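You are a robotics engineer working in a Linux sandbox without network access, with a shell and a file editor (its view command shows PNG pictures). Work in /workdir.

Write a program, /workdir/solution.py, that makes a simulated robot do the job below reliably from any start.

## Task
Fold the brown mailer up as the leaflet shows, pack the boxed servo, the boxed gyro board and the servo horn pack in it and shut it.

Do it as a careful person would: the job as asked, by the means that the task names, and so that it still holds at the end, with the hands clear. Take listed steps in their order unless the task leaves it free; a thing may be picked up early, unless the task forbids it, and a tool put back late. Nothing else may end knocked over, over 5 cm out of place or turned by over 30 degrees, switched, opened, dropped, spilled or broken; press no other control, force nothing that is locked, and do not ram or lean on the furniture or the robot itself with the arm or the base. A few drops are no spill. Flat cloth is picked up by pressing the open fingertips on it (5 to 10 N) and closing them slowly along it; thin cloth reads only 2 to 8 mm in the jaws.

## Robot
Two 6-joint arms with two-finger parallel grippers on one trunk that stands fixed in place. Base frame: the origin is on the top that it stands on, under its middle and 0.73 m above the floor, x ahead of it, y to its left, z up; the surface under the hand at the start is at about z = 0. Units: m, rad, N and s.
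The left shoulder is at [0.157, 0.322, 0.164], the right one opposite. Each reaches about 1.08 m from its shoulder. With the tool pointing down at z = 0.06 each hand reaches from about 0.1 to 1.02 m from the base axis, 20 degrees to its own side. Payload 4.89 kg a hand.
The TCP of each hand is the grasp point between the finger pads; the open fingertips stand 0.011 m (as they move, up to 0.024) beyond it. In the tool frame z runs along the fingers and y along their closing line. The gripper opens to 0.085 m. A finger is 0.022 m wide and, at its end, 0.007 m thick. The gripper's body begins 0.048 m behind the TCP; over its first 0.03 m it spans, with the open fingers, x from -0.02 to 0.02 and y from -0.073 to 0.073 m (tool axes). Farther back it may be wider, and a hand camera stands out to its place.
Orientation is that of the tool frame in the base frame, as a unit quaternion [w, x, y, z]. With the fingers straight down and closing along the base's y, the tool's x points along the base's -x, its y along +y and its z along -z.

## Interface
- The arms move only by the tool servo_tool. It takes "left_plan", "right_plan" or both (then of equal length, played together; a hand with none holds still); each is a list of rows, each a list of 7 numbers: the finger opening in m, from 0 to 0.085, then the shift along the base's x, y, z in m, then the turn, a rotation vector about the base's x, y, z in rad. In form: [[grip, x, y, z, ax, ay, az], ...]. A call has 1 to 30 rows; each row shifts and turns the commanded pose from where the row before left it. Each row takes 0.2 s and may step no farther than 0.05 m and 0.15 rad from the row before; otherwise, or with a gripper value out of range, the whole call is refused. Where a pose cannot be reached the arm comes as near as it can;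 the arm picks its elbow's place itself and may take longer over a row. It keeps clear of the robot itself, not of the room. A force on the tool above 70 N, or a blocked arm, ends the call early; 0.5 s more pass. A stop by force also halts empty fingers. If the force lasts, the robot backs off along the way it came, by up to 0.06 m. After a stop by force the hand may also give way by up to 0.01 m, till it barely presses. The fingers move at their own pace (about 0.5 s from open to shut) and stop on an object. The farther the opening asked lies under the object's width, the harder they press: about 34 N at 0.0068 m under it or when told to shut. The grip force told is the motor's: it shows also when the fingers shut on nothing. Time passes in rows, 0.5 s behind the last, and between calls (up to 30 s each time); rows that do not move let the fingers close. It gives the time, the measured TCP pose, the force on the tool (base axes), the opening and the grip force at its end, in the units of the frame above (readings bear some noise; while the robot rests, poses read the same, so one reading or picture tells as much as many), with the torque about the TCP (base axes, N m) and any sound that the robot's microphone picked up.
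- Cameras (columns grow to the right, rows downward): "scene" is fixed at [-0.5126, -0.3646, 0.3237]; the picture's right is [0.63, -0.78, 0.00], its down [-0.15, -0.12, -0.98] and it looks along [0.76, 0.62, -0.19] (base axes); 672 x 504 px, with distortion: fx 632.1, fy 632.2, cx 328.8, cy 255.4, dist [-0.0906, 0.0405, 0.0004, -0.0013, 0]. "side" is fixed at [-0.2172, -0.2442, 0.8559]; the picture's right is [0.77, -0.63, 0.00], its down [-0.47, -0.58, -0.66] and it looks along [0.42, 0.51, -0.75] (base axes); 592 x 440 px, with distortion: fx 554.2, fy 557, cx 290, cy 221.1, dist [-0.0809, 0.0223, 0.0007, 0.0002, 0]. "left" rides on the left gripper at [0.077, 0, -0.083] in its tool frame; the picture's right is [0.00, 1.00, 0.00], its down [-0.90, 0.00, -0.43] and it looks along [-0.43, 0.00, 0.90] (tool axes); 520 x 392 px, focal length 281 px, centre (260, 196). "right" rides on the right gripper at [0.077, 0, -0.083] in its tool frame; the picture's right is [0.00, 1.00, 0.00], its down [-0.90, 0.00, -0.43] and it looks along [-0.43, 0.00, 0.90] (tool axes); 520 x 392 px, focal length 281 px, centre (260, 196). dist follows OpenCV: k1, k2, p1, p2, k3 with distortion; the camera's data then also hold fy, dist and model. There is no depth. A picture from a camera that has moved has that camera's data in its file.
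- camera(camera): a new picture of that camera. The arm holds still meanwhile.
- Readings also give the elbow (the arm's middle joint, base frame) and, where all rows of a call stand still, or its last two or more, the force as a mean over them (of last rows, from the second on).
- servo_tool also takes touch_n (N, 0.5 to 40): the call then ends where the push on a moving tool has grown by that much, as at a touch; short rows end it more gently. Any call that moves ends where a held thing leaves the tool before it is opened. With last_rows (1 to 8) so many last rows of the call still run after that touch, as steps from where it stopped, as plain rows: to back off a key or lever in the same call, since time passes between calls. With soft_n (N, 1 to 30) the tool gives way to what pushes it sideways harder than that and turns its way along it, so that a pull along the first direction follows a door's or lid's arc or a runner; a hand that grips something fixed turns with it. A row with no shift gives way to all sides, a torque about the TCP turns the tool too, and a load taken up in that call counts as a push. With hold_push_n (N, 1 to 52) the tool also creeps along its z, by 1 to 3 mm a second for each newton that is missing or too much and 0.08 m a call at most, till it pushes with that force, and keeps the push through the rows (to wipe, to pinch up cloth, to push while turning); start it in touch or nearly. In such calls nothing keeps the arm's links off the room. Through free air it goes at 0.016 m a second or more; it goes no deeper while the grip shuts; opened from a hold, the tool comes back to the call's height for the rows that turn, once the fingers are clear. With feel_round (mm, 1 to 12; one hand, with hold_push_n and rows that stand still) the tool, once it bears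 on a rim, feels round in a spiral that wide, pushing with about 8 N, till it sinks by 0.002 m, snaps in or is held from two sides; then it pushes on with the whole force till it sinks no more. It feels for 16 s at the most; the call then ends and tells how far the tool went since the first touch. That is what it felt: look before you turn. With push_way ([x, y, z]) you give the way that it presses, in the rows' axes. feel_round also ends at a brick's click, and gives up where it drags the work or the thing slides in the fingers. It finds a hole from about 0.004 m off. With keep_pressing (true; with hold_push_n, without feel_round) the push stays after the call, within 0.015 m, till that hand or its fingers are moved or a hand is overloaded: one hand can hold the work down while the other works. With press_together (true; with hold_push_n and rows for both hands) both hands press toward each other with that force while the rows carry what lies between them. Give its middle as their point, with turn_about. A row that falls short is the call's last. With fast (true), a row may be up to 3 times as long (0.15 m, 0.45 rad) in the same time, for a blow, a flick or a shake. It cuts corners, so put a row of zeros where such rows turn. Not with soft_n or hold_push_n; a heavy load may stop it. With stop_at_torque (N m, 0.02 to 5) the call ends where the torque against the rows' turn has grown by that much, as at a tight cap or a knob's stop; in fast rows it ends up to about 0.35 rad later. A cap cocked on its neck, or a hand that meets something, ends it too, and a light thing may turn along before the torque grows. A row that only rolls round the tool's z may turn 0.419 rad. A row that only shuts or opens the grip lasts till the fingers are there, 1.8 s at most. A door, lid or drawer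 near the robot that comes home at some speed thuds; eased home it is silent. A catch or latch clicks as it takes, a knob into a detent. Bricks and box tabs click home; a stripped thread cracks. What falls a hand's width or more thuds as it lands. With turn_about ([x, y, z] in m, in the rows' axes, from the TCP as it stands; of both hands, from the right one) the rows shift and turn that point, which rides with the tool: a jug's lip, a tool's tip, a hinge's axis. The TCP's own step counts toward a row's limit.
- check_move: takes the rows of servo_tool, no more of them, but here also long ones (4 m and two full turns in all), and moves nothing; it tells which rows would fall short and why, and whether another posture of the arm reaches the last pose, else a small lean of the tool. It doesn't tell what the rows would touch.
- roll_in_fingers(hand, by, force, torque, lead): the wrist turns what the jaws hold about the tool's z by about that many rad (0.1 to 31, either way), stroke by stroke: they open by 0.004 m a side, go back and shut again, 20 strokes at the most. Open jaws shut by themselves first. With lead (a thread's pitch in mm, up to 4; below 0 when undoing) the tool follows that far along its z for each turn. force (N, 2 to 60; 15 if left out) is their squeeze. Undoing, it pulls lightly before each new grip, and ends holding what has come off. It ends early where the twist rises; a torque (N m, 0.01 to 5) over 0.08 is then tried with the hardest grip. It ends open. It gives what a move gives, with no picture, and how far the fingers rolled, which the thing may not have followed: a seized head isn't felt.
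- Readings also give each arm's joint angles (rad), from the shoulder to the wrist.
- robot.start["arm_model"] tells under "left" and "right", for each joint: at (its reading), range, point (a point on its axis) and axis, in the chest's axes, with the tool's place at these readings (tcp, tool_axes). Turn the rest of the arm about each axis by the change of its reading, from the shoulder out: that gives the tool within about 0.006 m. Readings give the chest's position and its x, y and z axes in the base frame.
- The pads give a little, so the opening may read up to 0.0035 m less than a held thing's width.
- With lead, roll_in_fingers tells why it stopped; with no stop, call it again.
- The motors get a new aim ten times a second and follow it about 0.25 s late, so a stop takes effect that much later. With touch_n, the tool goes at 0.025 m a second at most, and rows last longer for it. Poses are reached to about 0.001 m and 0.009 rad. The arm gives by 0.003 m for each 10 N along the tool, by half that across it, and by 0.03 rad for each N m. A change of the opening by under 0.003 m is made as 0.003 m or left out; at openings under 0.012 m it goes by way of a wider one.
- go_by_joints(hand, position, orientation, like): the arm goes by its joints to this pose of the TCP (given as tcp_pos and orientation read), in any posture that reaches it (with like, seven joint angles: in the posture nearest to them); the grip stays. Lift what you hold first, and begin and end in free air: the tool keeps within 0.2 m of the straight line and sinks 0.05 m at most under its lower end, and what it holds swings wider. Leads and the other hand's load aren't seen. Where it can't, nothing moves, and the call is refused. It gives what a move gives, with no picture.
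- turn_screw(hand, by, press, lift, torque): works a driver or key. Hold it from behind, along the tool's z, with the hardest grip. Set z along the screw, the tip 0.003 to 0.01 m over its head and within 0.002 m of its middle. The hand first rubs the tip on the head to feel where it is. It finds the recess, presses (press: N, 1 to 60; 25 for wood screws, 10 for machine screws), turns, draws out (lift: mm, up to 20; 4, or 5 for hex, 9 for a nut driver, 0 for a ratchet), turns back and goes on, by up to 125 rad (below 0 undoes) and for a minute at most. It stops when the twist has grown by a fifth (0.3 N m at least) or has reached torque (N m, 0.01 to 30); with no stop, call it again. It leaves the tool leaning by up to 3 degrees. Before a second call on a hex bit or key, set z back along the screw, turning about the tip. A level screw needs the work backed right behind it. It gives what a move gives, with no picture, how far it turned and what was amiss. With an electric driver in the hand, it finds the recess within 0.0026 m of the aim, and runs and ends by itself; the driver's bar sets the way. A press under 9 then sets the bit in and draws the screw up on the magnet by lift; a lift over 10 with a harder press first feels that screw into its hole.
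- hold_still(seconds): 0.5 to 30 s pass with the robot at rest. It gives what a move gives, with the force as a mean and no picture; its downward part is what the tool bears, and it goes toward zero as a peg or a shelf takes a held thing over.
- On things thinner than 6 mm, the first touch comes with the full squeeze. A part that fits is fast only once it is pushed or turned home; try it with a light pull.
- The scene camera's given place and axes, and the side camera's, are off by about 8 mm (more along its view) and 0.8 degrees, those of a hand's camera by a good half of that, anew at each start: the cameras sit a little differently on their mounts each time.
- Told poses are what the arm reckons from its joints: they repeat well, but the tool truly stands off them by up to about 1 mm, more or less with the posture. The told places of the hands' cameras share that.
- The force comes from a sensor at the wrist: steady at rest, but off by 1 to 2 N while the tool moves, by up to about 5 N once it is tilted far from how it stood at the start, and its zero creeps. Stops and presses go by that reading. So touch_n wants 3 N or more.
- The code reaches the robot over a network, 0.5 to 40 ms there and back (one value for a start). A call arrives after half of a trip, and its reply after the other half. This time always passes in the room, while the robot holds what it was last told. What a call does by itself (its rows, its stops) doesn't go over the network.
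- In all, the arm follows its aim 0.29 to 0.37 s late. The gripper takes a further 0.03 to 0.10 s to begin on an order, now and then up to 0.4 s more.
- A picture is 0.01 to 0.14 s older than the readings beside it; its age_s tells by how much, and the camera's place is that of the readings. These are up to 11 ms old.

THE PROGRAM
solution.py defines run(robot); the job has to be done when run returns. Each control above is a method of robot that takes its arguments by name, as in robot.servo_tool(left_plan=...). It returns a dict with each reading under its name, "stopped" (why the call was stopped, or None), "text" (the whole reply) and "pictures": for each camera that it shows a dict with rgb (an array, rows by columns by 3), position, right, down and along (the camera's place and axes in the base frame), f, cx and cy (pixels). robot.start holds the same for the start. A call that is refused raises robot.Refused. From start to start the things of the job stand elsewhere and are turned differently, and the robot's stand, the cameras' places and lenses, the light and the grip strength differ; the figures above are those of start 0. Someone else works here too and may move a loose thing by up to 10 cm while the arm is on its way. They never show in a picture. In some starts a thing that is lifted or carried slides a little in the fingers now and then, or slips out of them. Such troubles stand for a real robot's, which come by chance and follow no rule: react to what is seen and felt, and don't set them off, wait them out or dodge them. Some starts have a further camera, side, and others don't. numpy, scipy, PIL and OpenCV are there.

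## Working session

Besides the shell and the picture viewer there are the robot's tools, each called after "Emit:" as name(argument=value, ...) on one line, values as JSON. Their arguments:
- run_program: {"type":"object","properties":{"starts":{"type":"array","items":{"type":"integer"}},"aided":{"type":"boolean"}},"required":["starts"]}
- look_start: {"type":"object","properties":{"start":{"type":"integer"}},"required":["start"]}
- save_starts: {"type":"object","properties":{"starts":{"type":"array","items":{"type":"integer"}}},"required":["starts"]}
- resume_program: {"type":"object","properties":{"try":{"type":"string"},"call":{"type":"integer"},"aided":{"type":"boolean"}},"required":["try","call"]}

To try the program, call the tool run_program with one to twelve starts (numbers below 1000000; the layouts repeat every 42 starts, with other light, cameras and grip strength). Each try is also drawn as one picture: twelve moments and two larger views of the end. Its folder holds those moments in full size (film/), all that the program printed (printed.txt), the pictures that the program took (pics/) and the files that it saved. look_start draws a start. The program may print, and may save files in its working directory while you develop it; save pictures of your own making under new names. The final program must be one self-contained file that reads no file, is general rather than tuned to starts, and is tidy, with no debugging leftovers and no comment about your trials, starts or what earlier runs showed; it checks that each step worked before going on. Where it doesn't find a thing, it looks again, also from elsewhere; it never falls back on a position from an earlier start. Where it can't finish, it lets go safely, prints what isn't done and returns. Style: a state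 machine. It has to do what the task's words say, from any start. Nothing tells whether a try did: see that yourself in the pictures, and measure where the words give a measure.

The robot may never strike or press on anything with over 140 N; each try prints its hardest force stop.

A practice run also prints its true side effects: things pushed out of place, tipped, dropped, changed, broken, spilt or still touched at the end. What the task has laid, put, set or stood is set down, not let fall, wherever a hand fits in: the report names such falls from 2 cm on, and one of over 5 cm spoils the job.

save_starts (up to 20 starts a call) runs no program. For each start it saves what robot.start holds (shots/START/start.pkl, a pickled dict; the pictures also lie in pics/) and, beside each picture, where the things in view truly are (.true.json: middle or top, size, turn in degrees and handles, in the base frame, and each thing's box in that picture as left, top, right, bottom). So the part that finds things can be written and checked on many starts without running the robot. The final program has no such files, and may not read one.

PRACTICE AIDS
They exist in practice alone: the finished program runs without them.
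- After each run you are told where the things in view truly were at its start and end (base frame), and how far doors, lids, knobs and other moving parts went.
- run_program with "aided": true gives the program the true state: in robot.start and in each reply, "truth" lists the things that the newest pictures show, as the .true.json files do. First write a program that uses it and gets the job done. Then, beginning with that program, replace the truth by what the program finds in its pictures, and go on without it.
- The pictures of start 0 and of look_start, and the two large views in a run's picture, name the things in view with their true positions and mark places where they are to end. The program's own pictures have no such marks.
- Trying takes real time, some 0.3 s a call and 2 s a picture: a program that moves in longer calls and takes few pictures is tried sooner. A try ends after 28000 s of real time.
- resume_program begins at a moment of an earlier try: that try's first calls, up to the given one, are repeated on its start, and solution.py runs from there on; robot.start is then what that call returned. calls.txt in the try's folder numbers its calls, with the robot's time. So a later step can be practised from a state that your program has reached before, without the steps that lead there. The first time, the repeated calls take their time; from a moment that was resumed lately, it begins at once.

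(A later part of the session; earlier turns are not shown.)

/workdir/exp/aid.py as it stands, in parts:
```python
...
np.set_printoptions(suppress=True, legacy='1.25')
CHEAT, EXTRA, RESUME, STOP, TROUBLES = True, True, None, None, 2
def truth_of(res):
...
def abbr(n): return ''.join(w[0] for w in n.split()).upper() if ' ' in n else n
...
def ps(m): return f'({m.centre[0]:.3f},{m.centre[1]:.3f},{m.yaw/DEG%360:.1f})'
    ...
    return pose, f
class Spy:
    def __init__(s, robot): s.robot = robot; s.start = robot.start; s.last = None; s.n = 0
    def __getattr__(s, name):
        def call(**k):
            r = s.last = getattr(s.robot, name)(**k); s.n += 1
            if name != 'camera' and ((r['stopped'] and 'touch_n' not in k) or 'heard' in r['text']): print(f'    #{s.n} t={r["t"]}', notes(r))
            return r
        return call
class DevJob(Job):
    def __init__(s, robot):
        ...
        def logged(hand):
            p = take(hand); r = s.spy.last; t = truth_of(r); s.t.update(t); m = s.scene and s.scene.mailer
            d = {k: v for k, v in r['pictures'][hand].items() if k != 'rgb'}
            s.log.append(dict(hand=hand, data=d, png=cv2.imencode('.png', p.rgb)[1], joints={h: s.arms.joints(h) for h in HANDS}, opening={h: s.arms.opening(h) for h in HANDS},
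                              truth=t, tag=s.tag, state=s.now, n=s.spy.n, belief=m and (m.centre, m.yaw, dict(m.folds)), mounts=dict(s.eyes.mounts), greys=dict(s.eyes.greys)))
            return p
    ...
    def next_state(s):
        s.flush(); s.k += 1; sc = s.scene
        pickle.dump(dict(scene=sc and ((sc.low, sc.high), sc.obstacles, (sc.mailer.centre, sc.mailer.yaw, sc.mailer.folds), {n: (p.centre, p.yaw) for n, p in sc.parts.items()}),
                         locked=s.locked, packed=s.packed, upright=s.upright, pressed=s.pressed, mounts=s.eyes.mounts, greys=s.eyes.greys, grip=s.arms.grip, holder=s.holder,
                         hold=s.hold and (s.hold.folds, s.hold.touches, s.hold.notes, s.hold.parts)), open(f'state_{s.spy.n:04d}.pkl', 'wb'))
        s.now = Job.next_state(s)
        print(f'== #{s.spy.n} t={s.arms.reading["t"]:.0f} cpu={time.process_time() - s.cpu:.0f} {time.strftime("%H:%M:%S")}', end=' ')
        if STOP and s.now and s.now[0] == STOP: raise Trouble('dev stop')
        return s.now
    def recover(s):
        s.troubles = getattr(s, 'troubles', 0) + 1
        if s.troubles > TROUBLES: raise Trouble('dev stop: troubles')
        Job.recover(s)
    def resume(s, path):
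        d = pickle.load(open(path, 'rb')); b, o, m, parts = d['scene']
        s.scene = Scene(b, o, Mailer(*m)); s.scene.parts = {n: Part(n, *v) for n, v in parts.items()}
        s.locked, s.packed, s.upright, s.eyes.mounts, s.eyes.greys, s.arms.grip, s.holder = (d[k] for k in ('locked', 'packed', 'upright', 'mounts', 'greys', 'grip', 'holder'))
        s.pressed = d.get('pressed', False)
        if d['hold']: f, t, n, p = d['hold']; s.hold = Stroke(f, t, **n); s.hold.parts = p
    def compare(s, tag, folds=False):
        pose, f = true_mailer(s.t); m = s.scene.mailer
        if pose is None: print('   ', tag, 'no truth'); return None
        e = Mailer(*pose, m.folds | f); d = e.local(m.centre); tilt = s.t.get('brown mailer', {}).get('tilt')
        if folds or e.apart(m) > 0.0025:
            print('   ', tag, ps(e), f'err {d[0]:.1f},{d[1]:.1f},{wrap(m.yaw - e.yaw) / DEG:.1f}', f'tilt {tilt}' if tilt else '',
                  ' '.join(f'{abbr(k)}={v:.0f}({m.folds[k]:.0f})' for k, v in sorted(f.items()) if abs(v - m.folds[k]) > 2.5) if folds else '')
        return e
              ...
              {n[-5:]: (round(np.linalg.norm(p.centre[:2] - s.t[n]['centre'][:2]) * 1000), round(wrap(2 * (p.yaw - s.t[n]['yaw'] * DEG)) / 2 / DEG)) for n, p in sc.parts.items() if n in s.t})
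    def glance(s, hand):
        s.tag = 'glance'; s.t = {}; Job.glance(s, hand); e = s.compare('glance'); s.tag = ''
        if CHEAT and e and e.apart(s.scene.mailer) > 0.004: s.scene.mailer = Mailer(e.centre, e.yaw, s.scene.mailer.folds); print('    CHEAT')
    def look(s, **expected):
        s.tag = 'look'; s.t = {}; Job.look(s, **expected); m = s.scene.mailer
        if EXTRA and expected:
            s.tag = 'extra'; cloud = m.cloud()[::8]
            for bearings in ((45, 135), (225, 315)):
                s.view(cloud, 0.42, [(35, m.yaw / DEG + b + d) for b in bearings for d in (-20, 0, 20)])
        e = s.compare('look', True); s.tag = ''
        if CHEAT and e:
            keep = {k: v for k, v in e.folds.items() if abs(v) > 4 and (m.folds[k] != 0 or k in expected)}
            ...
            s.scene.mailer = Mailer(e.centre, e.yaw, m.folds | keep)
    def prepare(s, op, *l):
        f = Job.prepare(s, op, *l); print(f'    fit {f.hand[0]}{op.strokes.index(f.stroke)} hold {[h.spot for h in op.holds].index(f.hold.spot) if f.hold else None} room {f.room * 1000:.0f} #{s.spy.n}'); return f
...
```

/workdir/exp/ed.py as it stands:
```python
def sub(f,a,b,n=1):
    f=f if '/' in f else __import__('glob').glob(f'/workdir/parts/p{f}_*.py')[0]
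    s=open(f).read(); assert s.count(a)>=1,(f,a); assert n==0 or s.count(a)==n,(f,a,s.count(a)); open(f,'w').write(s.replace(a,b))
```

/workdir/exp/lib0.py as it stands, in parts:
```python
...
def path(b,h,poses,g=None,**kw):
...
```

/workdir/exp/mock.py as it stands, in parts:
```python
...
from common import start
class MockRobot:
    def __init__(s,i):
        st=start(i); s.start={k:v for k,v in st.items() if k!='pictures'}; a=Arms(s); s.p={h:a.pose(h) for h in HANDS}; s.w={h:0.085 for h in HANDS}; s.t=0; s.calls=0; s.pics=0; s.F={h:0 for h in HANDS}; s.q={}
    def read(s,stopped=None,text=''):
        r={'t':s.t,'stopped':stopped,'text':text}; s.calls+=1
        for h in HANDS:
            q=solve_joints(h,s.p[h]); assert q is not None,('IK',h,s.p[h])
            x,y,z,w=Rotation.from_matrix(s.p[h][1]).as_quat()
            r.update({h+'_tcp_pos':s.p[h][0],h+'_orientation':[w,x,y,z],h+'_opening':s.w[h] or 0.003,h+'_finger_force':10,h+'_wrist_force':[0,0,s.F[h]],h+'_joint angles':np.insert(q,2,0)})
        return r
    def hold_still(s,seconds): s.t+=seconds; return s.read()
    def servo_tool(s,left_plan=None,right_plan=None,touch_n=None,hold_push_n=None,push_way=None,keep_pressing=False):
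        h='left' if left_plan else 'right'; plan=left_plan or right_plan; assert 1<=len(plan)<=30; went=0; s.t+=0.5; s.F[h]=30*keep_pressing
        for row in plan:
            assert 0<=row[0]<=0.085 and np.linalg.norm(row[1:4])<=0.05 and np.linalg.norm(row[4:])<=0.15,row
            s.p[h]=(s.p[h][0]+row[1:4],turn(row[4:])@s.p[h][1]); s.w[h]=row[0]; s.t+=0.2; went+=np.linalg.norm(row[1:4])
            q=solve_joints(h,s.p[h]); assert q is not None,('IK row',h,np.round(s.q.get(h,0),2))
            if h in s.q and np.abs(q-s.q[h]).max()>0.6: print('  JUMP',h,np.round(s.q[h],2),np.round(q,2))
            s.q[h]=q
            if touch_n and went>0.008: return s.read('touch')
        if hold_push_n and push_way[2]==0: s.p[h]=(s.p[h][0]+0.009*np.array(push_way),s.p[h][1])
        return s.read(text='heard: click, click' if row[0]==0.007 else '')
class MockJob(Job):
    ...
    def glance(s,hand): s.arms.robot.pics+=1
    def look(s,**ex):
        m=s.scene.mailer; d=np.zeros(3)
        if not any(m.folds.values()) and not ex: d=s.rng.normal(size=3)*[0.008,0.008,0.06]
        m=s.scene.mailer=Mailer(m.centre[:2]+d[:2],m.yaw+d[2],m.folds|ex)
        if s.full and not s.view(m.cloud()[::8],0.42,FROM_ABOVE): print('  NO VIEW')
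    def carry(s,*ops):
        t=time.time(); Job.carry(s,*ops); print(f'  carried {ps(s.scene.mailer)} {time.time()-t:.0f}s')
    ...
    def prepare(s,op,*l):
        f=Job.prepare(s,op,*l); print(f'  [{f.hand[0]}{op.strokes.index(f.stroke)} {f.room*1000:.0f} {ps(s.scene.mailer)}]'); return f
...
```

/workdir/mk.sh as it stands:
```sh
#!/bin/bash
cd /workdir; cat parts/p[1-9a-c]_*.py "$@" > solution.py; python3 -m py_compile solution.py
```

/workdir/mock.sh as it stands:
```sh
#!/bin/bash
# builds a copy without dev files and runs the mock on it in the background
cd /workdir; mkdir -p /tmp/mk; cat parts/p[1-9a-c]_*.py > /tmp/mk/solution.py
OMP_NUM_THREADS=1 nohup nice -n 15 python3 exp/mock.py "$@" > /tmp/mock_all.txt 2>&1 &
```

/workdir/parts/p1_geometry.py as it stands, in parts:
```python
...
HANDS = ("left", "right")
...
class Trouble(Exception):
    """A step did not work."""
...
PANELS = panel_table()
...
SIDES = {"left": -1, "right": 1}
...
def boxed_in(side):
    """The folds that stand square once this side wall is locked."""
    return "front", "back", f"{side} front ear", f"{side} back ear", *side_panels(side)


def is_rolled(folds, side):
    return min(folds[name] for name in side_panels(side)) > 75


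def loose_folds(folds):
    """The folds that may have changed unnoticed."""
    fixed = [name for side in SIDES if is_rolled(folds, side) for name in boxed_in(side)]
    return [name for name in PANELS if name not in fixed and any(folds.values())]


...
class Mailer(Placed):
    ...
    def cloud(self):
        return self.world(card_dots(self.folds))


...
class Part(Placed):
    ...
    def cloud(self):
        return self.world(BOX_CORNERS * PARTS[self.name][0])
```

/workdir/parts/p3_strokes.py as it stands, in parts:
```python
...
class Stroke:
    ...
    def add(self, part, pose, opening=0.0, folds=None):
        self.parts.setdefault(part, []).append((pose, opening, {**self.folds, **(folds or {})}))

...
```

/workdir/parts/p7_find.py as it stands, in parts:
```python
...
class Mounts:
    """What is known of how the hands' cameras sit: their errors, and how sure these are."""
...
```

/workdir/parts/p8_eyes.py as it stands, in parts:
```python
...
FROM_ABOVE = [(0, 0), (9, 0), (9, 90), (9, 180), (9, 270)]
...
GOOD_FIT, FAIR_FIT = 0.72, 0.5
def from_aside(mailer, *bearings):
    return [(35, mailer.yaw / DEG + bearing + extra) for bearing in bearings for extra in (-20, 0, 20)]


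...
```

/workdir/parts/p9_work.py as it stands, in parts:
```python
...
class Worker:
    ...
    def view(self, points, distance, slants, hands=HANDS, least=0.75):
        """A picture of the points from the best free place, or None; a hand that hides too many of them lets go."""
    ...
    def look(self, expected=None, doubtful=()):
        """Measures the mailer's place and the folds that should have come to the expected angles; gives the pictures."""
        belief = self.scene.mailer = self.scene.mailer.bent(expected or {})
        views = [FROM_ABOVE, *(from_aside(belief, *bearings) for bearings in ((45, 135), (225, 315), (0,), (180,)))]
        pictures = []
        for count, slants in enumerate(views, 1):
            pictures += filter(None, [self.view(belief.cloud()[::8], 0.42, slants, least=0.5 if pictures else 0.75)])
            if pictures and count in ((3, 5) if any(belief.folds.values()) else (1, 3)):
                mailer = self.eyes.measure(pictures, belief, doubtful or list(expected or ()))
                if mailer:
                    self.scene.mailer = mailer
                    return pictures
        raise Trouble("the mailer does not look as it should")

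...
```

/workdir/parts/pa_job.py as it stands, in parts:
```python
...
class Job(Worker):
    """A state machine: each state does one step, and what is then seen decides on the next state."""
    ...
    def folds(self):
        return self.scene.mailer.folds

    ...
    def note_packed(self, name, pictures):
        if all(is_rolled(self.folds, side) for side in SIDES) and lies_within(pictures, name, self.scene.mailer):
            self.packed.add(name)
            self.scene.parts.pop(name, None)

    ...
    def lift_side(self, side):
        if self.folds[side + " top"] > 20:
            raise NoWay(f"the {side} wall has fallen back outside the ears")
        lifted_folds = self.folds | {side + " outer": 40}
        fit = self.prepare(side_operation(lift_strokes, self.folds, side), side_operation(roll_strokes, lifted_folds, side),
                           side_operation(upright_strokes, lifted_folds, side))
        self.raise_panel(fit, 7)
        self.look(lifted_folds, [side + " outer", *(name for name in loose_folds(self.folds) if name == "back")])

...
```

```bash
cd /workdir; python3 - <<'EOF'
import sys; sys.path.insert(0,'exp')
from ed import sub
sub('1','''def loose_folds(folds):
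    """The folds that may have changed unnoticed."""
    fixed = [name for side in SIDES if is_rolled(folds, side) for name in boxed_in(side)]
    return [name for name in PANELS if name not in fixed and any(folds.values())]
''','''def is_flat(folds):
    return max(folds.values()) < 5


def loose_folds(folds):
    """The folds that may have changed unnoticed."""
    fixed = [name for side in SIDES if is_rolled(folds, side) for name in boxed_in(side)]
    return ["front"] if is_flat(folds) else [name for name in PANELS if name not in fixed]
''')
sub('9','''((3, 5) if any(belief.folds.values()) else (1, 3))''','''((1, 3) if is_flat(belief.folds) and not doubtful else (3, 5))''')
sub('a','''self.look(lifted_folds, [side''','''self.look({side + " outer": 40.0}, [side''')
s=open('exp/aid.py').read()
s=s.replace("CHEAT, EXTRA, RESUME, STOP, TROUBLES = True, True, None, None, 2","RESUME, STOP, TROUBLES = None, None, 5")
s=s.replace("mounts=dict(s.eyes.mounts)","mounts={h: s.eyes.mounts.errors.reshape(2, 6)[k] for k, h in enumerate(HANDS)}")
s=s.replace("locked=s.locked, packed=s.packed, upright=s.upright, pressed=s.pressed, mounts=s.eyes.mounts,","packed=s.packed, righted=s.righted, pressed=s.pressed, upset=s.upset, rests=s.rests, mounts=(s.eyes.mounts.errors, s.eyes.mounts.sureness),")
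s=s.replace("""        s.locked, s.packed, s.upright, s.eyes.mounts, s.eyes.greys, s.arms.grip, s.holder = (d[k] for k in ('locked', 'packed', 'upright', 'mounts', 'greys', 'grip', 'holder'))
        s.pressed = d.get('pressed', False)
""","""        s.packed, s.eyes.greys, s.arms.grip, s.holder = (d[k] for k in ('packed', 'greys', 'grip', 'holder'))
        s.pressed, s.righted, s.upset, s.rests = d.get('pressed', False), d.get('righted', False), d.get('upset', False), d.get('rests', s.rests)
        s.eyes.mounts = Mounts(np.concatenate([d['mounts'][h] for h in HANDS])) if isinstance(d['mounts'], dict) else Mounts(*d['mounts'])
""")
s=s.replace("""    def recover(s):
        s.troubles = getattr(s, 'troubles', 0) + 1
        if s.troubles > TROUBLES: raise Trouble('dev stop: troubles')
        Job.recover(s)
""","")
s=s.replace("""        if STOP and s.now and s.now[0] == STOP: raise Trouble('dev stop')
""","""        if STOP and s.now and s.now[0] == STOP: raise Trouble('dev stop')
        if s.tries['recover',] > TROUBLES: raise Trouble('dev stop: troubles')
""")
a=s.index("    def glance(s, hand):"); b=s.index("    def prepare(s, op")
s=s[:a]+"""    def glance(s, hand):
        s.tag = 'glance'; s.t = {}
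        try: Job.glance(s, hand)
        except Trouble: s.compare('glance', True); raise
        if s.t: s.compare('glance')
        s.tag = ''
    def look(s, *a, **k):
        s.tag = 'look'; s.t = {}; measure = s.eyes.measure
        try: return Job.look(s, *a, **k)
        finally: s.compare(f'look {FITS[-1].agreement:.2f}/{FITS[-1].count}' if FITS else 'look', True); s.tag = ''
"""+s[b:]
s=s.replace("class Spy:","""FITS = []; _measure = measure_mailer
def measure_mailer(*a):
    FITS.append(_measure(*a))
    if FITS[-1].agreement < GOOD_FIT: print(f'    poor fit {FITS[-1].agreement:.2f}/{FITS[-1].count} of {len(a[0])} pictures')
    return FITS[-1]
class Spy:""")
s=s.replace("s.start = robot.start; s.last","s.start = robot.start; s.Refused = robot.Refused; s.last")
s=s.replace("""        if pose is None: print('   ', tag, 'no truth'); return None
""","""        if pose is None:
            if folds: print('   ', tag, ps(m), ' '.join(f'{abbr(k)}={v:.0f}' for k, v in m.folds.items() if abs(v) > 3 and abs(v - 90) > 3))
            return None
""")
s=s.replace("if abs(v - m.folds[k]) > 2.5)","if abs(v - m.folds[k]) > 4 or (k == 'back' and v > 5))")
open('exp/aid.py','w').write(s)
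s=open('exp/mock.py').read()
s=s.replace("""    def look(s,**ex):
        m=s.scene.mailer; d=np.zeros(3)""","""    def note_packed(s,name,pics):
        if name not in s.scene.parts: s.packed.add(name)
    def look(s,ex=None,doubtful=()):
        ex=ex or {}; m=s.scene.mailer; d=np.zeros(3)""")
s=s.replace("""        if s.full and not s.view(m.cloud()[::8],0.42,FROM_ABOVE): print('  NO VIEW')
""","""        for k,sl in enumerate([FROM_ABOVE,from_aside(m,45,135),from_aside(m,225,315)][:1 if is_flat(m.folds) else 3] if s.full else ()):
            h=s.holder
            if not s.view(m.cloud()[::8],0.42,sl,least=0.5 if k else 0.75): print('  NO VIEW',k)
            if h and not s.holder: print('  [let go for view',k)
""")
s=s.replace("class MockRobot:\n","class MockRobot:\n    Refused=KeyError\n")
open('exp/mock.py','w').write(s)
EOF
./mk.sh exp/aid.py; sed -n '/^class DevJob/,$p' exp/aid.py | head -80; ./mock.sh full 0 23; sleep 240; cat /tmp/mock_all.txt
```

```text
class DevJob(Job):
    def __init__(s, robot):
        s.spy = Spy(robot); Job.__init__(s, s.spy); s.tag = ''; s.t = {}; s.log = []; s.k = 0; take = s.eyes.take
        def logged(hand):
            p = take(hand); r = s.spy.last; t = truth_of(r); s.t.update(t); m = s.scene and s.scene.mailer
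            d = {k: v for k, v in r['pictures'][hand].items() if k != 'rgb'}
            s.log.append(dict(hand=hand, data=d, png=cv2.imencode('.png', p.rgb)[1], joints={h: s.arms.joints(h) for h in HANDS}, opening={h: s.arms.opening(h) for h in HANDS},
                              truth=t, tag=s.tag, state=s.now, n=s.spy.n, belief=m and (m.centre, m.yaw, dict(m.folds)), mounts={h: s.eyes.mounts.errors.reshape(2, 6)[k] for k, h in enumerate(HANDS)}, greys=dict(s.eyes.greys)))
            return p
        s.eyes.take = logged; s.now = None; s.cpu = time.process_time()
    def flush(s):
        if s.log: pickle.dump(s.log, open(f'log_{s.k:03d}.pkl', 'wb')); s.log = []
    def next_state(s):
        s.flush(); s.k += 1; sc = s.scene
        pickle.dump(dict(scene=sc and ((sc.low, sc.high), sc.obstacles, (sc.mailer.centre, sc.mailer.yaw, sc.mailer.folds), {n: (p.centre, p.yaw) for n, p in sc.parts.items()}),
                         packed=s.packed, righted=s.righted, pressed=s.pressed, upset=s.upset, rests=s.rests, mounts=(s.eyes.mounts.errors, s.eyes.mounts.sureness), greys=s.eyes.greys, grip=s.arms.grip, holder=s.holder,
                         hold=s.hold and (s.hold.folds, s.hold.touches, s.hold.notes, s.hold.parts)), open(f'state_{s.spy.n:04d}.pkl', 'wb'))
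        s.now = Job.next_state(s)
        print(f'== #{s.spy.n} t={s.arms.reading["t"]:.0f} cpu={time.process_time() - s.cpu:.0f} {time.strftime("%H:%M:%S")}', end=' ')
        if STOP and s.now and s.now[0] == STOP: raise Trouble('dev stop')
        if s.tries['recover',] > TROUBLES: raise Trouble('dev stop: troubles')
        return s.now
    def resume(s, path):
        d = pickle.load(open(path, 'rb')); b, o, m, parts = d['scene']
        s.scene = Scene(b, o, Mailer(*m)); s.scene.parts = {n: Part(n, *v) for n, v in parts.items()}
        s.packed, s.eyes.greys, s.arms.grip, s.holder = (d[k] for k in ('packed', 'greys', 'grip', 'holder'))
        s.pressed, s.righted, s.upset, s.rests = d.get('pressed', False), d.get('righted', False), d.get('upset', False), d.get('rests', s.rests)
        s.eyes.mounts = Mounts(np.concatenate([d['mounts'][h] for h in HANDS])) if isinstance(d['mounts'], dict) else Mounts(*d['mounts'])
        if d['hold']: f, t, n, p = d['hold']; s.hold = Stroke(f, t, **n); s.hold.parts = p
    def compare(s, tag, folds=False):
        pose, f = true_mailer(s.t); m = s.scene.mailer
        if pose is None:
            if folds: print('   ', tag, ps(m), ' '.join(f'{abbr(k)}={v:.0f}' for k, v in m.folds.items() if abs(v) > 3 and abs(v - 90) > 3))
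            return None
        e = Mailer(*pose, m.folds | f); d = e.local(m.centre); tilt = s.t.get('brown mailer', {}).get('tilt')
        if folds or e.apart(m) > 0.0025:
            print('   ', tag, ps(e), f'err {d[0]:.1f},{d[1]:.1f},{wrap(m.yaw - e.yaw) / DEG:.1f}', f'tilt {tilt}' if tilt else '',
                  ' '.join(f'{abbr(k)}={v:.0f}({m.folds[k]:.0f})' for k, v in sorted(f.items()) if abs(v - m.folds[k]) > 4 or (k == 'back' and v > 5)) if folds else '')
        return e
    def survey(s, slants):
        s.tag = 'survey'; Job.survey(s, slants); s.compare('survey', True); sc = s.scene
        print('    table', np.round([*sc.low, *sc.high], 2), 'obstacles', len(sc.obstacles), np.round([*sc.obstacles[:-1].min(0, initial=9), *sc.obstacles[:-1].max(0, initial=-9)], 2),
              {n[-5:]: (round(np.linalg.norm(p.centre[:2] - s.t[n]['centre'][:2]) * 1000), round(wrap(2 * (p.yaw - s.t[n]['yaw'] * DEG)) / 2 / DEG)) for n, p in sc.parts.items() if n in s.t})
    def glance(s, hand):
        s.tag = 'glance'; s.t = {}
        try: Job.glance(s, hand)
        except Trouble: s.compare('glance', True); raise
        if s.t: s.compare('glance')
        s.tag = ''
    def look(s, *a, **k):
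        s.tag = 'look'; s.t = {}; measure = s.eyes.measure
        try: return Job.look(s, *a, **k)
        finally: s.compare(f'look {FITS[-1].agreement:.2f}/{FITS[-1].count}' if FITS else 'look', True); s.tag = ''
    def prepare(s, op, *l):
        f = Job.prepare(s, op, *l); print(f'    fit {f.hand[0]}{op.strokes.index(f.stroke)} hold {[h.spot for h in op.holds].index(f.hold.spot) if f.hold else None} room {f.room * 1000:.0f} #{s.spy.n}'); return f
    def carry(s, *ops):
        Job.carry(s, *ops); print(f'    carried to {ps(s.scene.mailer)} #{s.spy.n}')
    def park(s, name, busy=FAR_AWAY):
        s.tag = 'park'; Job.park(s, name, busy); print(f'    parked {name[-5:]} {ps(s.scene.parts[name])} #{s.spy.n}')
    def push_blank(s, fit):
        print('    push', fit.hand, np.round(fit.stroke.parts['push'][0][0][0][:2] * 1000), '->', np.round(fit.stroke.parts['push'][-1][0][0][:2] * 1000)); Job.push_blank(s, fit)
    def place_blank(s):
        look = s.look
        def told(**k): print('    predicted', ps(s.scene.mailer), 'station', ps(s.station)); look(**k)
        s.look = told
        try: Job.place_blank(s)
        finally: del s.look
def run(robot):
    job = DevJob(robot)
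    if RESUME: job.resume(RESUME)
    try: job.run()
    except Exception: print(traceback.format_exc()[-900:])
    job.flush(); print('calls', job.spy.n, 't', job.arms.reading['t'], 'cpu', round(time.process_time() - job.cpu))
0 cpu 112 sim 1351 calls 440 pics 113 push 5 park 2 carry 6 | The mailer is packed and shut. {}
23 cpu 116 sim 1325 calls 415 pics 104 push 1 park 4 carry 4 | The mailer is packed and shut. {}
```

```bash
cd /workdir; ./mock.sh full one 3 30 41 36 >/dev/null; ./mk.sh exp/aid.py
```

```text
(no output)
```

Emit:
run_program(starts=[23,1,5,12,17,26,33,38], aided=true)

```text
start 23: the program ran to its end; ended at 2155 s after 667 calls; force stops 0; side effects: none; picture: runs/057_start23/film.png
truly, at the start (base frame, m): brown mailer middle [0.271, -0.088, 0.002], turned 123.0 degrees; boxed servo middle [0.241, -0.355, 0.01], turned -131.0 degrees; brown mailer inside top [0.267, -0.09, 0.003], turned 123.0 degrees; boxed gyro board middle [0.056, 0.094, 0.009], turned 40.0 degrees; servo horn pack middle [0.261, 0.208, 0.009], turned -30.0 degrees; brown mailer front wall middle [0.344, -0.04, 0.002], turned to 0.0 degrees (shut 90.0, open 0.0); brown mailer left front ear middle [0.406, -0.137, 0.002], turned to -0.0 degrees (shut 90.0, open 0.0); brown mailer right front ear middle [0.28, 0.055, 0.002], turned to -0.0 degrees (shut 90.0, open 0.0); brown mailer left inner wall middle [0.377, -0.251, 0.002], turned to 0.0 degrees (shut 90.0, open 0.0); brown mailer left wall top middle [0.358, -0.222, 0.002], turned to 0.0 degrees (shut 90.0, open 0.0)
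truly, at the end (base frame, m): brown mailer middle [0.322, 0.121, 0.002], turned -105.0 degrees; boxed servo middle [0.32, 0.121, 0.013], turned -15.0 degrees; brown mailer inside top [0.326, 0.119, 0.003], turned -105.0 degrees; boxed gyro board middle [0.337, 0.176, 0.012], turned 162.0 degrees; servo horn pack middle [0.304, 0.067, 0.012], turned 167.0 degrees; brown mailer tuck flap middle [0.355, 0.112, 0.18], turned to 79.0 degrees (shut 90.0, open 0.0)
truly, parts that move: brown mailer front wall turns from 90 (shut) to 0 (open) degrees: 0 at the start, 0 to 145.5 on the way, 90.1 at the end; brown mailer left front ear turns from 90 (shut) to 0 (open) degrees: -0 at the start, -24.9 to 158.1 on the way, 89.5 at the end; brown mailer right front ear turns from 90 (shut) to 0 (open) degrees: -0 at the start, -24.9 to 155 on the way, 89.5 at the end; brown mailer left inner wall turns from 90 (shut) to 0 (open) degrees: 0 at the start, -0.1 to 109.7 on the way, 96.6 at the end; brown mailer left wall top turns from 90 (shut) to 0 (open) degrees: 0 at the start, 0 to 84.1 on the way, 82.7 at the end; brown mailer back wall turns from 90 (shut) to 0 (open) degrees: -0 at the start, -0.1 to 153.8 on the way, 89.2 at the end; brown mailer right back ear turns from 90 (shut) to 0 (open) degrees: 0 at the start, -48.8 to 155.1 on the way, 89.5 at the end; brown mailer right outer wall turns from 90 (shut) to 0 (open) degrees: -0 at the start, -0 to 90.4 on the way, 89.6 at the end
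fit r0 hold 2 room 13 #518
    look 0.84/509 (0.317,0.120,255.0) err -0.1,0.4,-0.1  back=91(91) LI=97(90) LT=82(90) RI=95(90)
== #531 t=1759 cpu=441 17:32:41 bend_flap
    fit l0 hold 3 room 6 #539
    look 0.94/597 (0.318,0.121,255.0) err -1.0,-0.3,0.0  back=91(91) RI=95(90) RT=84(90)
== #553 t=1816 cpu=444 17:33:39 shut_lid
    #554 t=1818.4 ['hardest press of base, trunk or arm so far: 48 N', 'stopped in row 4 (right hand): the held thing left the tool; the commanded pose is now the measured one']
    fit r0 hold 0 room 13 #561
    #569 t=1863.2 ['hardest press of base, trunk or arm so far: 48 N', 'stopped in row 3 (left hand): the held thing left the tool; the commanded pose is now the measured one']
    look 0.89/625 (0.319,0.121,255.0) err -0.4,0.3,-0.1  back=89(91) flap=69(86) LI=97(90) LT=82(90) RI=95(90) RT=84(90)
== #578 t=1890 cpu=448 17:34:43 shut_lid
    fit r0 hold 0 room 14 #583
    #591 t=1929.3 ['hardest press of base, trunk or arm so far: 48 N', 'stopped in row 3 (left hand): the held thing left the tool; the commanded pose is now the measured one']
    look 0.92/617 (0.320,0.121,255.0) err -0.4,0.2,-0.0  back=89(91) flap=75(83) LI=97(90) LT=82(90) RI=95(90) RT=84(90)
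== #600 t=1955 cpu=451 17:35:46 shut_lid
    fit r0 hold 0 room 14 #605
    #613 t=1994.1 ['hardest press of base, trunk or arm so far: 48 N', 'stopped in row 3 (left hand): the held thing left the tool; the commanded pose is now the measured one']
    look 0.95/624 (0.320,0.121,255.0) err -0.3,0.5,-0.0  back=89(91) flap=78(83) LI=97(90) LT=83(90) RI=95(90) RT=84(90)
== #622 t=2020 cpu=455 17:36:50 shut_lid
    fit r0 hold 0 room 14 #627
    #635 t=2058.5 ['hardest press of base, trunk or arm so far: 48 N', 'stopped in row 3 (left hand): the held thing left the tool; the commanded pose is now the measured one']
    look 0.95/620 (0.321,0.121,255.0) err -0.1,0.3,-0.1  back=89(91) flap=79(83) LI=97(90) LT=83(90) RI=95(90) RT=84(90)
== #644 t=2084 cpu=458 17:37:54 shut_lid
    fit r0 hold 0 room 14 #649
    #657 t=2123.4 ['hardest press of base, trunk or arm so far: 48 N', 'stopped in row 3 (left hand): the held thing left the tool; the commanded pose is now the measured one']
    look 0.96/628 (0.322,0.121,255.0) err -0.1,0.4,-0.1  back=89(91) flap=79(84) LI=97(90) LT=83(90) RI=95(90) RT=84(90)
== #666 t=2149 cpu=462 17:38:55 The mailer is not finished: the step 'shut_lid' does not work. Packed so far: boxed gyro board, boxed servo, servo horn pack.
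calls 667 t 2154.9 cpu 462

start 1: the program ran to its end; ended at 442 s after 140 calls; force stops 0; side effects: wall switch rocker1 was changed; picture: runs/057_start1/film.png
truly, at the start (base frame, m): brown mailer middle [0.337, -0.2, 0.002], turned 115.0 degrees; boxed servo middle [0.263, -0.459, 0.01], turned 61.0 degrees; brown mailer inside top [0.333, -0.201, 0.003], turned 115.0 degrees; boxed gyro board middle [0.109, -0.076, 0.009], turned 47.0 degrees; servo horn pack middle [0.038, -0.155, 0.009], turned -166.0 degrees; brown mailer front wall middle [0.417, -0.163, 0.002], turned to 0.0 degrees (shut 90.0, open 0.0); brown mailer right front ear middle [0.368, -0.059, 0.002], turned to -0.0 degrees (shut 90.0, open 0.0); brown mailer right outer wall middle [0.285, -0.086, 0.002], turned to -0.0 degrees (shut 90.0, open 0.0); brown mailer left front ear middle [0.464, -0.268, 0.002], turned to -0.0 degrees (shut 90.0, open 0.0); brown mailer right wall top middle [0.27, -0.054, 0.002], turned to 0.0 degrees (shut 90.0, open 0.0); brown mailer right inner wall middle [0.256, -0.023, 0.002], turned to 0.0 degrees (shut 90.0, open 0.0); brown mailer left outer wall middle [0.389, -0.313, 0.002], turned to -0.0 degrees (shut 90.0, open 0.0); brown mailer right back ear middle [0.21, -0.131, 0.002], turned to 0.0 degrees (shut 90.0, open 0.0); brown mailer back wall middle [0.257, -0.236, 0.002], turned to -0.0 degrees (shut 90.0, open 0.0); brown mailer left inner wall middle [0.418, -0.376, 0.002], turned to 0.0 degrees (shut 90.0, open 0.0); brown mailer left wall top middle [0.404, -0.345, 0.002], turned to 0.0 degrees (shut 90.0, open 0.0)
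truly, at the end (base frame, m): brown mailer middle [0.453, -0.164, 0.002], turned 79.0 degrees; boxed servo middle [0.263, -0.459, 0.01], turned 61.0 degrees; brown mailer inside top [0.449, -0.163, 0.003], turned 79.0 degrees; boxed gyro board middle [0.438, -0.6, 0.009], turned 91.0 degrees; servo horn pack middle [0.2, -0.6, 0.009], turned 149.0 degrees
truly, parts that move: brown mailer front wall turns from 90 (shut) to 0 (open) degrees: 0 at the start, 0 to 141.6 on the way, 82.6 at the end; brown mailer right front ear turns from 90 (shut) to 0 (open) degrees: -0 at the start, -13.9 to -0 on the way, -1.1 at the end; brown mailer right outer wall turns from 90 (shut) to 0 (open) degrees: -0 at the start, -0.3 to 0.1 on the way, -0.2 at the end; brown mailer left front ear turns from 90 (shut) to 0 (open) degrees: -0 at the start, -13.9 to -0 on the way, -1.1 at the end; brown mailer right wall top turns from 90 (shut) to 0 (open) degrees: 0 at the start, 0 to 3 on the way, 1.3 at the end; brown mailer right inner wall turns from 90 (shut) to 0 (open) degrees: 0 at the start, 0 to 0 on the way, 0 at the end; brown mailer left outer wall turns from 90 (shut) to 0 (open) degrees: -0 at the start, -0 to 0.1 on the way, 0 at the end; brown mailer right back ear turns from 90 (shut) to 0 (open) degrees: 0 at the start, 0 to 0.4 on the way, 0.3 at the end
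t upper arm leant on something, up to 75 N', 'hardest press of base, trunk or arm so far: 83 N', 'stopped in row 10 (right hand): the arm was blocked (upper arm on something outside); the commanded pose is no']
    #129 t=411.7 ['the right upper arm leant on something, up to 76 N', 'hardest press of base, trunk or arm so far: 83 N', 'stopped in row 6 (right hand): the arm was blocked (upper arm on something outside); the commanded pose is now']
    look 0.95/757 (0.453,-0.164,79.0) err 1.4,13.5,-4.0  back=-0(47) front=83(90) LFE=-1(-8) lid=9(0)
  the right hand did not get to its place
== #129 t=412 cpu=192 17:00:51 recover
    #132 t=420.0 ['the right upper arm leant on something, up to 66 N', 'hardest press of base, trunk or arm so far: 83 N', 'stopped in row 8 (right hand): the arm was blocked (upper arm on something outside); the commanded pose is now']
    #133 t=422.1 ['the right upper arm leant on something, up to 70 N', 'hardest press of base, trunk or arm so far: 83 N', 'stopped in row 5 (right hand): the arm was blocked (upper arm on something outside); the commanded pose is now']
    #134 t=424.1 ['the right upper arm leant on something, up to 54 N', 'hardest press of base, trunk or arm so far: 83 N', 'stopped in row 7 (right hand): the arm was blocked (upper arm on something outside); the commanded pose is now']
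    look 0.95/757 (0.453,-0.164,79.0) err 1.4,13.5,-4.0  back=-0(47) front=83(90) LFE=-1(-8) lid=9(0)
  the right hand did not get to its place
== #134 t=424 cpu=194 17:01:02 recover
    #137 t=431.7 ['the right upper arm leant on something, up to 59 N', 'hardest press of base, trunk or arm so far: 83 N', 'stopped in row 9 (right hand): the arm was blocked (upper arm on something outside); the commanded pose is now']
    #138 t=434.6 ['the right upper arm leant on something, up to 57 N', 'hardest press of base, trunk or arm so far: 83 N', 'stopped in row 8 (right hand): the arm was blocked (upper arm on something outside); the commanded pose is now']
    #139 t=437.0 ['the right upper arm leant on something, up to 52 N', 'hardest press of base, trunk or arm so far: 83 N', 'stopped in row 6 (right hand): the arm was blocked; the commanded pose is now the measured one']
    look 0.95/757 (0.453,-0.164,79.0) err 1.4,13.5,-4.0  back=-0(47) front=83(90) LFE=-1(-8) lid=9(0)
  the right hand did not get to its place
== #139 t=437 cpu=195 17:01:12 The mailer is not finished: dev stop: troubles. Packed so far: nothing.
calls 140 t 442.5 cpu 196

start 5: the program ran to its end; ended at 1538 s after 504 calls; force stops 0; side effects: none; picture: runs/057_start5/film.png
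truly, at the start (base frame, m): brown mailer middle [0.306, -0.417, 0.002], turned 89.0 degrees; boxed servo middle [0.163, -0.7, 0.01], turned -158.0 degrees; brown mailer inside top [0.302, -0.417, 0.003], turned 89.0 degrees; boxed gyro board middle [0.141, -0.17, 0.009], turned -89.0 degrees; servo horn pack middle [0.035, -0.258, 0.009], turned 115.0 degrees; brown mailer left front ear middle [0.39, -0.534, 0.002], turned to -0.0 degrees (shut 90.0, open 0.0); brown mailer left inner wall middle [0.302, -0.611, 0.002], turned to 0.0 degrees (shut 90.0, open 0.0); brown mailer left wall top middle [0.303, -0.577, 0.002], turned to 0.0 degrees (shut 90.0, open 0.0); brown mailer left outer wall middle [0.303, -0.542, 0.002], turned to -0.0 degrees (shut 90.0, open 0.0); brown mailer front wall middle [0.394, -0.419, 0.002], turned to 0.0 degrees (shut 90.0, open 0.0); brown mailer right inner wall middle [0.31, -0.223, 0.002], turned to 0.0 degrees (shut 90.0, open 0.0); brown mailer right wall top middle [0.309, -0.257, 0.002], turned to 0.0 degrees (shut 90.0, open 0.0); brown mailer right front ear middle [0.395, -0.304, 0.002], turned to -0.0 degrees (shut 90.0, open 0.0); brown mailer left back ear middle [0.217, -0.53, 0.002], turned to 0.0 degrees (shut 90.0, open 0.0); brown mailer right outer wall middle [0.308, -0.292, 0.002], turned to -0.0 degrees (shut 90.0, open 0.0); brown mailer back wall middle [0.218, -0.415, 0.002], turned to -0.0 degrees (shut 90.0, open 0.0)
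truly, at the end (base frame, m): brown mailer middle [0.319, -0.162, 0.002], turned -75.0 degrees; boxed servo middle [0.163, -0.7, 0.01], turned -158.0 degrees; brown mailer inside top [0.323, -0.161, 0.003], turned -75.0 degrees; boxed gyro board middle [0.361, 0.44, 0.009], turned 46.0 degrees; servo horn pack middle [0.24, 0.48, 0.009], turned -111.0 degrees; brown mailer tuck flap middle [0.373, -0.148, 0.202], turned to 0.6 degrees (shut 90.0, open 0.0); brown mailer right lid wing middle [0.4, -0.249, 0.12], turned to 0.5 degrees (shut 90.0, open 0.0)
truly, parts that move: brown mailer left front ear turns from 90 (shut) to 0 (open) degrees: -0 at the start, -16.8 to 158.1 on the way, 89.5 at the end; brown mailer left inner wall turns from 90 (shut) to 0 (open) degrees: 0 at the start, -0.1 to 110.4 on the way, 94.7 at the end; brown mailer left wall top turns from 90 (shut) to 0 (open) degrees: 0 at the start, 0 to 89.7 on the way, 84.6 at the end; brown mailer left outer wall turns from 90 (shut) to 0 (open) degrees: -0 at the start, -0.4 to 90.4 on the way, 89.6 at the end; brown mailer front wall turns from 90 (shut) to 0 (open) degrees: 0 at the start, 0 to 142.5 on the way, 89.9 at the end; brown mailer right inner wall turns from 90 (shut) to 0 (open) degrees: 0 at the start, -0.1 to 105.5 on the way, 91.7 at the end; brown mailer right wall top turns from 90 (shut) to 0 (open) degrees: 0 at the start, 0 to 88.4 on the way, 87.7 at the end; brown mailer right front ear turns from 90 (shut) to 0 (open) degrees: -0 at the start, -16.8 to 160 on the way, 89.5 at the end
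0.68/571 of 3 pictures
    poor fit 0.68/569 of 3 pictures
    look 0.68/569 (0.285,-0.201,359.0) err -1.2,0.9,0.2  back=88(89)
== #164 t=597 cpu=289 17:08:44 fold_ear right back
    carried to (0.280,-0.160,15.0) #174
    fit l2 hold 2 room 7 #180
    poor fit 0.69/606 of 3 pictures
    poor fit 0.67/611 of 3 pictures
    look 0.67/611 (0.279,-0.160,15.0) err -1.4,-0.8,-0.1  back=78(78)
== #193 t=714 cpu=335 17:12:57 fold_ear right front
    fit l0 hold 2 room 7 #193
    look 0.73/608 (0.279,-0.160,15.0) err -1.3,-0.9,-0.1  back=78(79)
== #206 t=784 cpu=340 17:14:44 fold_ear left back
    carried to (0.320,-0.160,285.0) #216
    fit l0 hold 2 room 14 #222
    look 0.79/688 (0.321,-0.161,285.0) err 0.3,-0.7,-0.1  back=79(78)
== #237 t=906 cpu=387 17:18:05 fold_ear left front
    fit l0 hold 2 room 14 #237
    look 0.79/699 (0.321,-0.161,285.0) err 0.4,-0.8,-0.2  back=79(79)
== #250 t=948 cpu=391 17:19:07 lift_side right
    fit r0 hold 0 room 9 #257
    look 0.90/641 (0.320,-0.161,285.0) err 0.3,-0.8,-0.3  back=78(78)
== #274 t=1026 cpu=396 17:20:37 right_back right
    fit r0 hold 0 room 14 #274
    look 0.90/555 (0.320,-0.161,285.0) err 0.7,-0.8,-0.3  back=86(86)
== #287 t=1061 cpu=399 17:21:27 roll_side right
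    fit r0 hold 0 room 8 #287
    #298 t=1090.0 ['heard: click, click']
    look 0.95/545 (0.320,-0.161,285.0) err 0.5,-0.8,-0.2  back=88(89)
== #311 t=1121 cpu=403 17:22:50 lift_side left
    fit l0 hold 0 room 8 #319
    look 0.88/586 (0.319,-0.162,285.0) err 0.2,-0.3,-0.6  back=88(89)
== #336 t=1201 cpu=406 17:24:20 roll_side left
    fit l0 hold 0 room 8 #336
    #347 t=1227.6 ['heard: click, click']
    look 0.81/489 (0.319,-0.162,285.0) err 0.1,-0.2,-0.6  back=89(90) LI=91(67)
== #360 t=1254 cpu=410 17:25:36 roll_side left
    fit l0 hold 0 room 8 #360
    look 0.84/440 (0.319,-0.162,285.0) err 0.2,-0.6,-0.6  back=90(90) LI=93(67)
== #395 t=1321 cpu=414 17:26:59 roll_side left
    fit l0 hold 0 room 8 #395
    look 0.86/426 (0.319,-0.162,285.0) err 0.3,-0.6,-0.6  back=90(90) LI=94(67)
== #430 t=1387 cpu=418 17:28:18 roll_side left
    fit l0 hold 0 room 8 #430
    look 0.87/439 (0.319,-0.162,285.0) err 0.7,-0.6,-0.5  back=90(90) LI=94(67)
== #465 t=1455 cpu=422 17:29:38 roll_side left
    fit l0 hold 0 room 8 #465
    look 0.86/418 (0.319,-0.162,285.0) err 0.4,-0.5,-0.6  back=90(90) LI=95(67)
== #500 t=1522 cpu=426 17:30:57 The mailer is not finished: the step 'roll_side left' does not work. Packed so far: nothing.
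calls 504 t 1538.5 cpu 426

start 12: the program ran to its end; ended at 2074 s after 663 calls; force stops 0; side effects: none; picture: runs/057_start12/film.png
truly, at the start (base frame, m): brown mailer middle [0.117, 0.167, 0.002], turned -120.0 degrees; boxed servo middle [0.319, 0.333, 0.01], turned 43.0 degrees; brown mailer inside top [0.12, 0.165, 0.003], turned -120.0 degrees; boxed gyro board middle [0.256, -0.164, 0.009], turned -23.0 degrees; servo horn pack middle [0.122, -0.154, 0.009], turned 7.0 degrees; mailer leaflet middle [0.558, 0.22, 0.133], turned -73.0 degrees; brown mailer tuck flap middle [0.34, 0.039, 0.002], turned to -0.0 degrees (shut 90.0, open 0.0); door lever middle [0.772, 0.761, 0.291], turned to -0.0 degrees (shut 0.0, open 40.0); brown mailer left lid wing middle [0.321, 0.172, 0.002], turned to 0.0 degrees (shut 90.0, open 0.0); brown mailer lid middle [0.268, 0.08, 0.002], turned to -0.0 degrees (shut 90.0, open 0.0); light switch rocker middle [0.734, 0.35, 0.463], turned to 7.0 degrees (shut -7.0, open 7.0); brown mailer left inner wall middle [0.213, 0.335, 0.002], turned to 0.0 degrees (shut 90.0, open 0.0); brown mailer right lid wing middle [0.217, -0.011, 0.002], turned to 0.0 degrees (shut 90.0, open 0.0)
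truly, at the end (base frame, m): brown mailer middle [0.281, 0.041, 0.002], turned -90.0 degrees; boxed servo middle [0.279, 0.04, 0.013], turned 180.0 degrees; boxed gyro board middle [0.28, 0.097, 0.012], turned 177.0 degrees; light switch rocker middle [0.734, 0.35, 0.463], turned to 7.0 degrees (shut -7.0, open 7.0)
truly, parts that move: brown mailer tuck flap turns from 90 (shut) to 0 (open) degrees: -0 at the start, -0 to 102.4 on the way, 88.1 at the end; door lever turns from 0 (shut) to 40 (open) degrees: -0 at the start, -0 to -0 on the way, -0 at the end; brown mailer left lid wing turns from 90 (shut) to 0 (open) degrees: 0 at the start, 0 to 150.3 on the way, 89.1 at the end; brown mailer lid turns from 90 (shut) to 0 (open) degrees: -0 at the start, -3.4 to 91.5 on the way, 91.5 at the end; light switch rocker turns from -7 (shut) to 7 (open) degrees: 7 at the start, 7 to 7 on the way, 7 at the end; brown mailer left inner wall turns from 90 (shut) to 0 (open) degrees: 0 at the start, 0 to 109.4 on the way, 89.1 at the end; brown mailer right lid wing turns from 90 (shut) to 0 (open) degrees: 0 at the start, -1.3 to 149.3 on the way, 89.1 at the end; brown mailer right back ear turns from 90 (shut) to 0 (open) degrees: 0 at the start, -48.1 to 156.9 on the way, 89.5 at the end
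   look 0.96/536 (0.280,-0.001,255.0) err 0.1,-0.8,0.2  back=89(90)
== #411 t=1358 cpu=246 17:18:42 lift_side right
    carried to (0.280,0.040,285.0) #422
    glance (0.280,0.039,284.0) err -1.0,0.2,1.0  
    fit r0 hold 0 room 14 #426
    look 0.99/659 (0.279,0.039,285.0) err -0.3,0.3,-0.2  back=89(90)
== #442 t=1459 cpu=258 17:20:38 roll_side right
    fit r0 hold 0 room 8 #442
    #460 t=1497.4 ['heard: click, click']
    look 0.99/512 (0.279,0.039,285.0) err 0.2,0.5,-0.2  back=89(90)
== #474 t=1528 cpu=262 17:22:15 pack servo horn pack
    fit r0 hold None room 14 #476
    #485 t=1562.2 ['heard: thud', 'stopped in row 15 (right hand): the held thing left the tool; the commanded pose is now the measured one']
  the servo horn pack has slipped out
== #485 t=1562 cpu=264 17:22:37 recover
    look 0.97/603 (0.279,0.039,285.0) err -0.1,0.2,-0.1  back=89(90) RT=86(90)
== #493 t=1585 cpu=269 17:22:56 pack servo horn pack
    fit r0 hold None room 14 #493
  the servo horn pack has been moved
== #498 t=1605 cpu=270 17:23:06 recover
    look 0.97/601 (0.279,0.039,285.0) err -0.3,0.3,-0.1  back=89(90) RT=86(90)
== #506 t=1624 cpu=276 17:23:21 pack servo horn pack
    fit r0 hold None room 14 #506
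    look 0.98/592 (0.280,0.038,285.0) err 0.2,-0.3,-0.0  back=89(90) RT=86(90)
== #528 t=1689 cpu=279 17:24:03 pack boxed gyro board
    fit r0 hold None room 14 #528
    look 0.99/590 (0.280,0.038,285.0) err -0.4,-0.5,-0.0  back=89(90) RT=86(90)
== #551 t=1751 cpu=283 17:24:43 pack boxed servo
    fit l0 hold None room 14 #551
    look 0.99/630 (0.280,0.038,285.0) err 0.1,-0.4,-0.1  back=90(90) RT=86(90)
== #573 t=1813 cpu=288 17:25:28 fold_wing right
    fit r0 hold 0 room 14 #579
    look 0.99/488 (0.278,0.038,284.0) err 0.5,0.7,0.5  back=90(90)
== #593 t=1874 cpu=291 17:26:47 fold_wing left
    carried to (0.280,0.040,270.0) #603
    fit l0 hold 2 room 13 #610
    look 0.99/481 (0.279,0.040,270.0) err -0.3,-0.1,0.2  back=90(90) RI=94(90) RT=85(90)
== #623 t=1959 cpu=296 17:28:19 bend_flap
    fit l0 hold 3 room 4 #631
    look 0.96/566 (0.280,0.041,270.0) err 0.3,-0.7,0.3  back=89(90) RT=85(90)
== #645 t=2016 cpu=299 17:29:15 shut_lid
    fit l1 hold 3 room 14 #645
    #653 t=2045.4 ['stopped in row 3 (right hand): the held thing left the tool; the commanded pose is now the measured one']
    look 0.96/659 (0.281,0.041,270.0) err 0.1,-0.2,-0.2  back=91(90) lid=92(87) RT=86(90)
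== #662 t=2069 cpu=301 17:30:05 The mailer is packed and shut.
calls 663 t 2074.4 cpu 302

start 17: the program ran to its end; ended at 2082 s after 644 calls; force stops 0; side effects: none; picture: runs/057_start17/film.png
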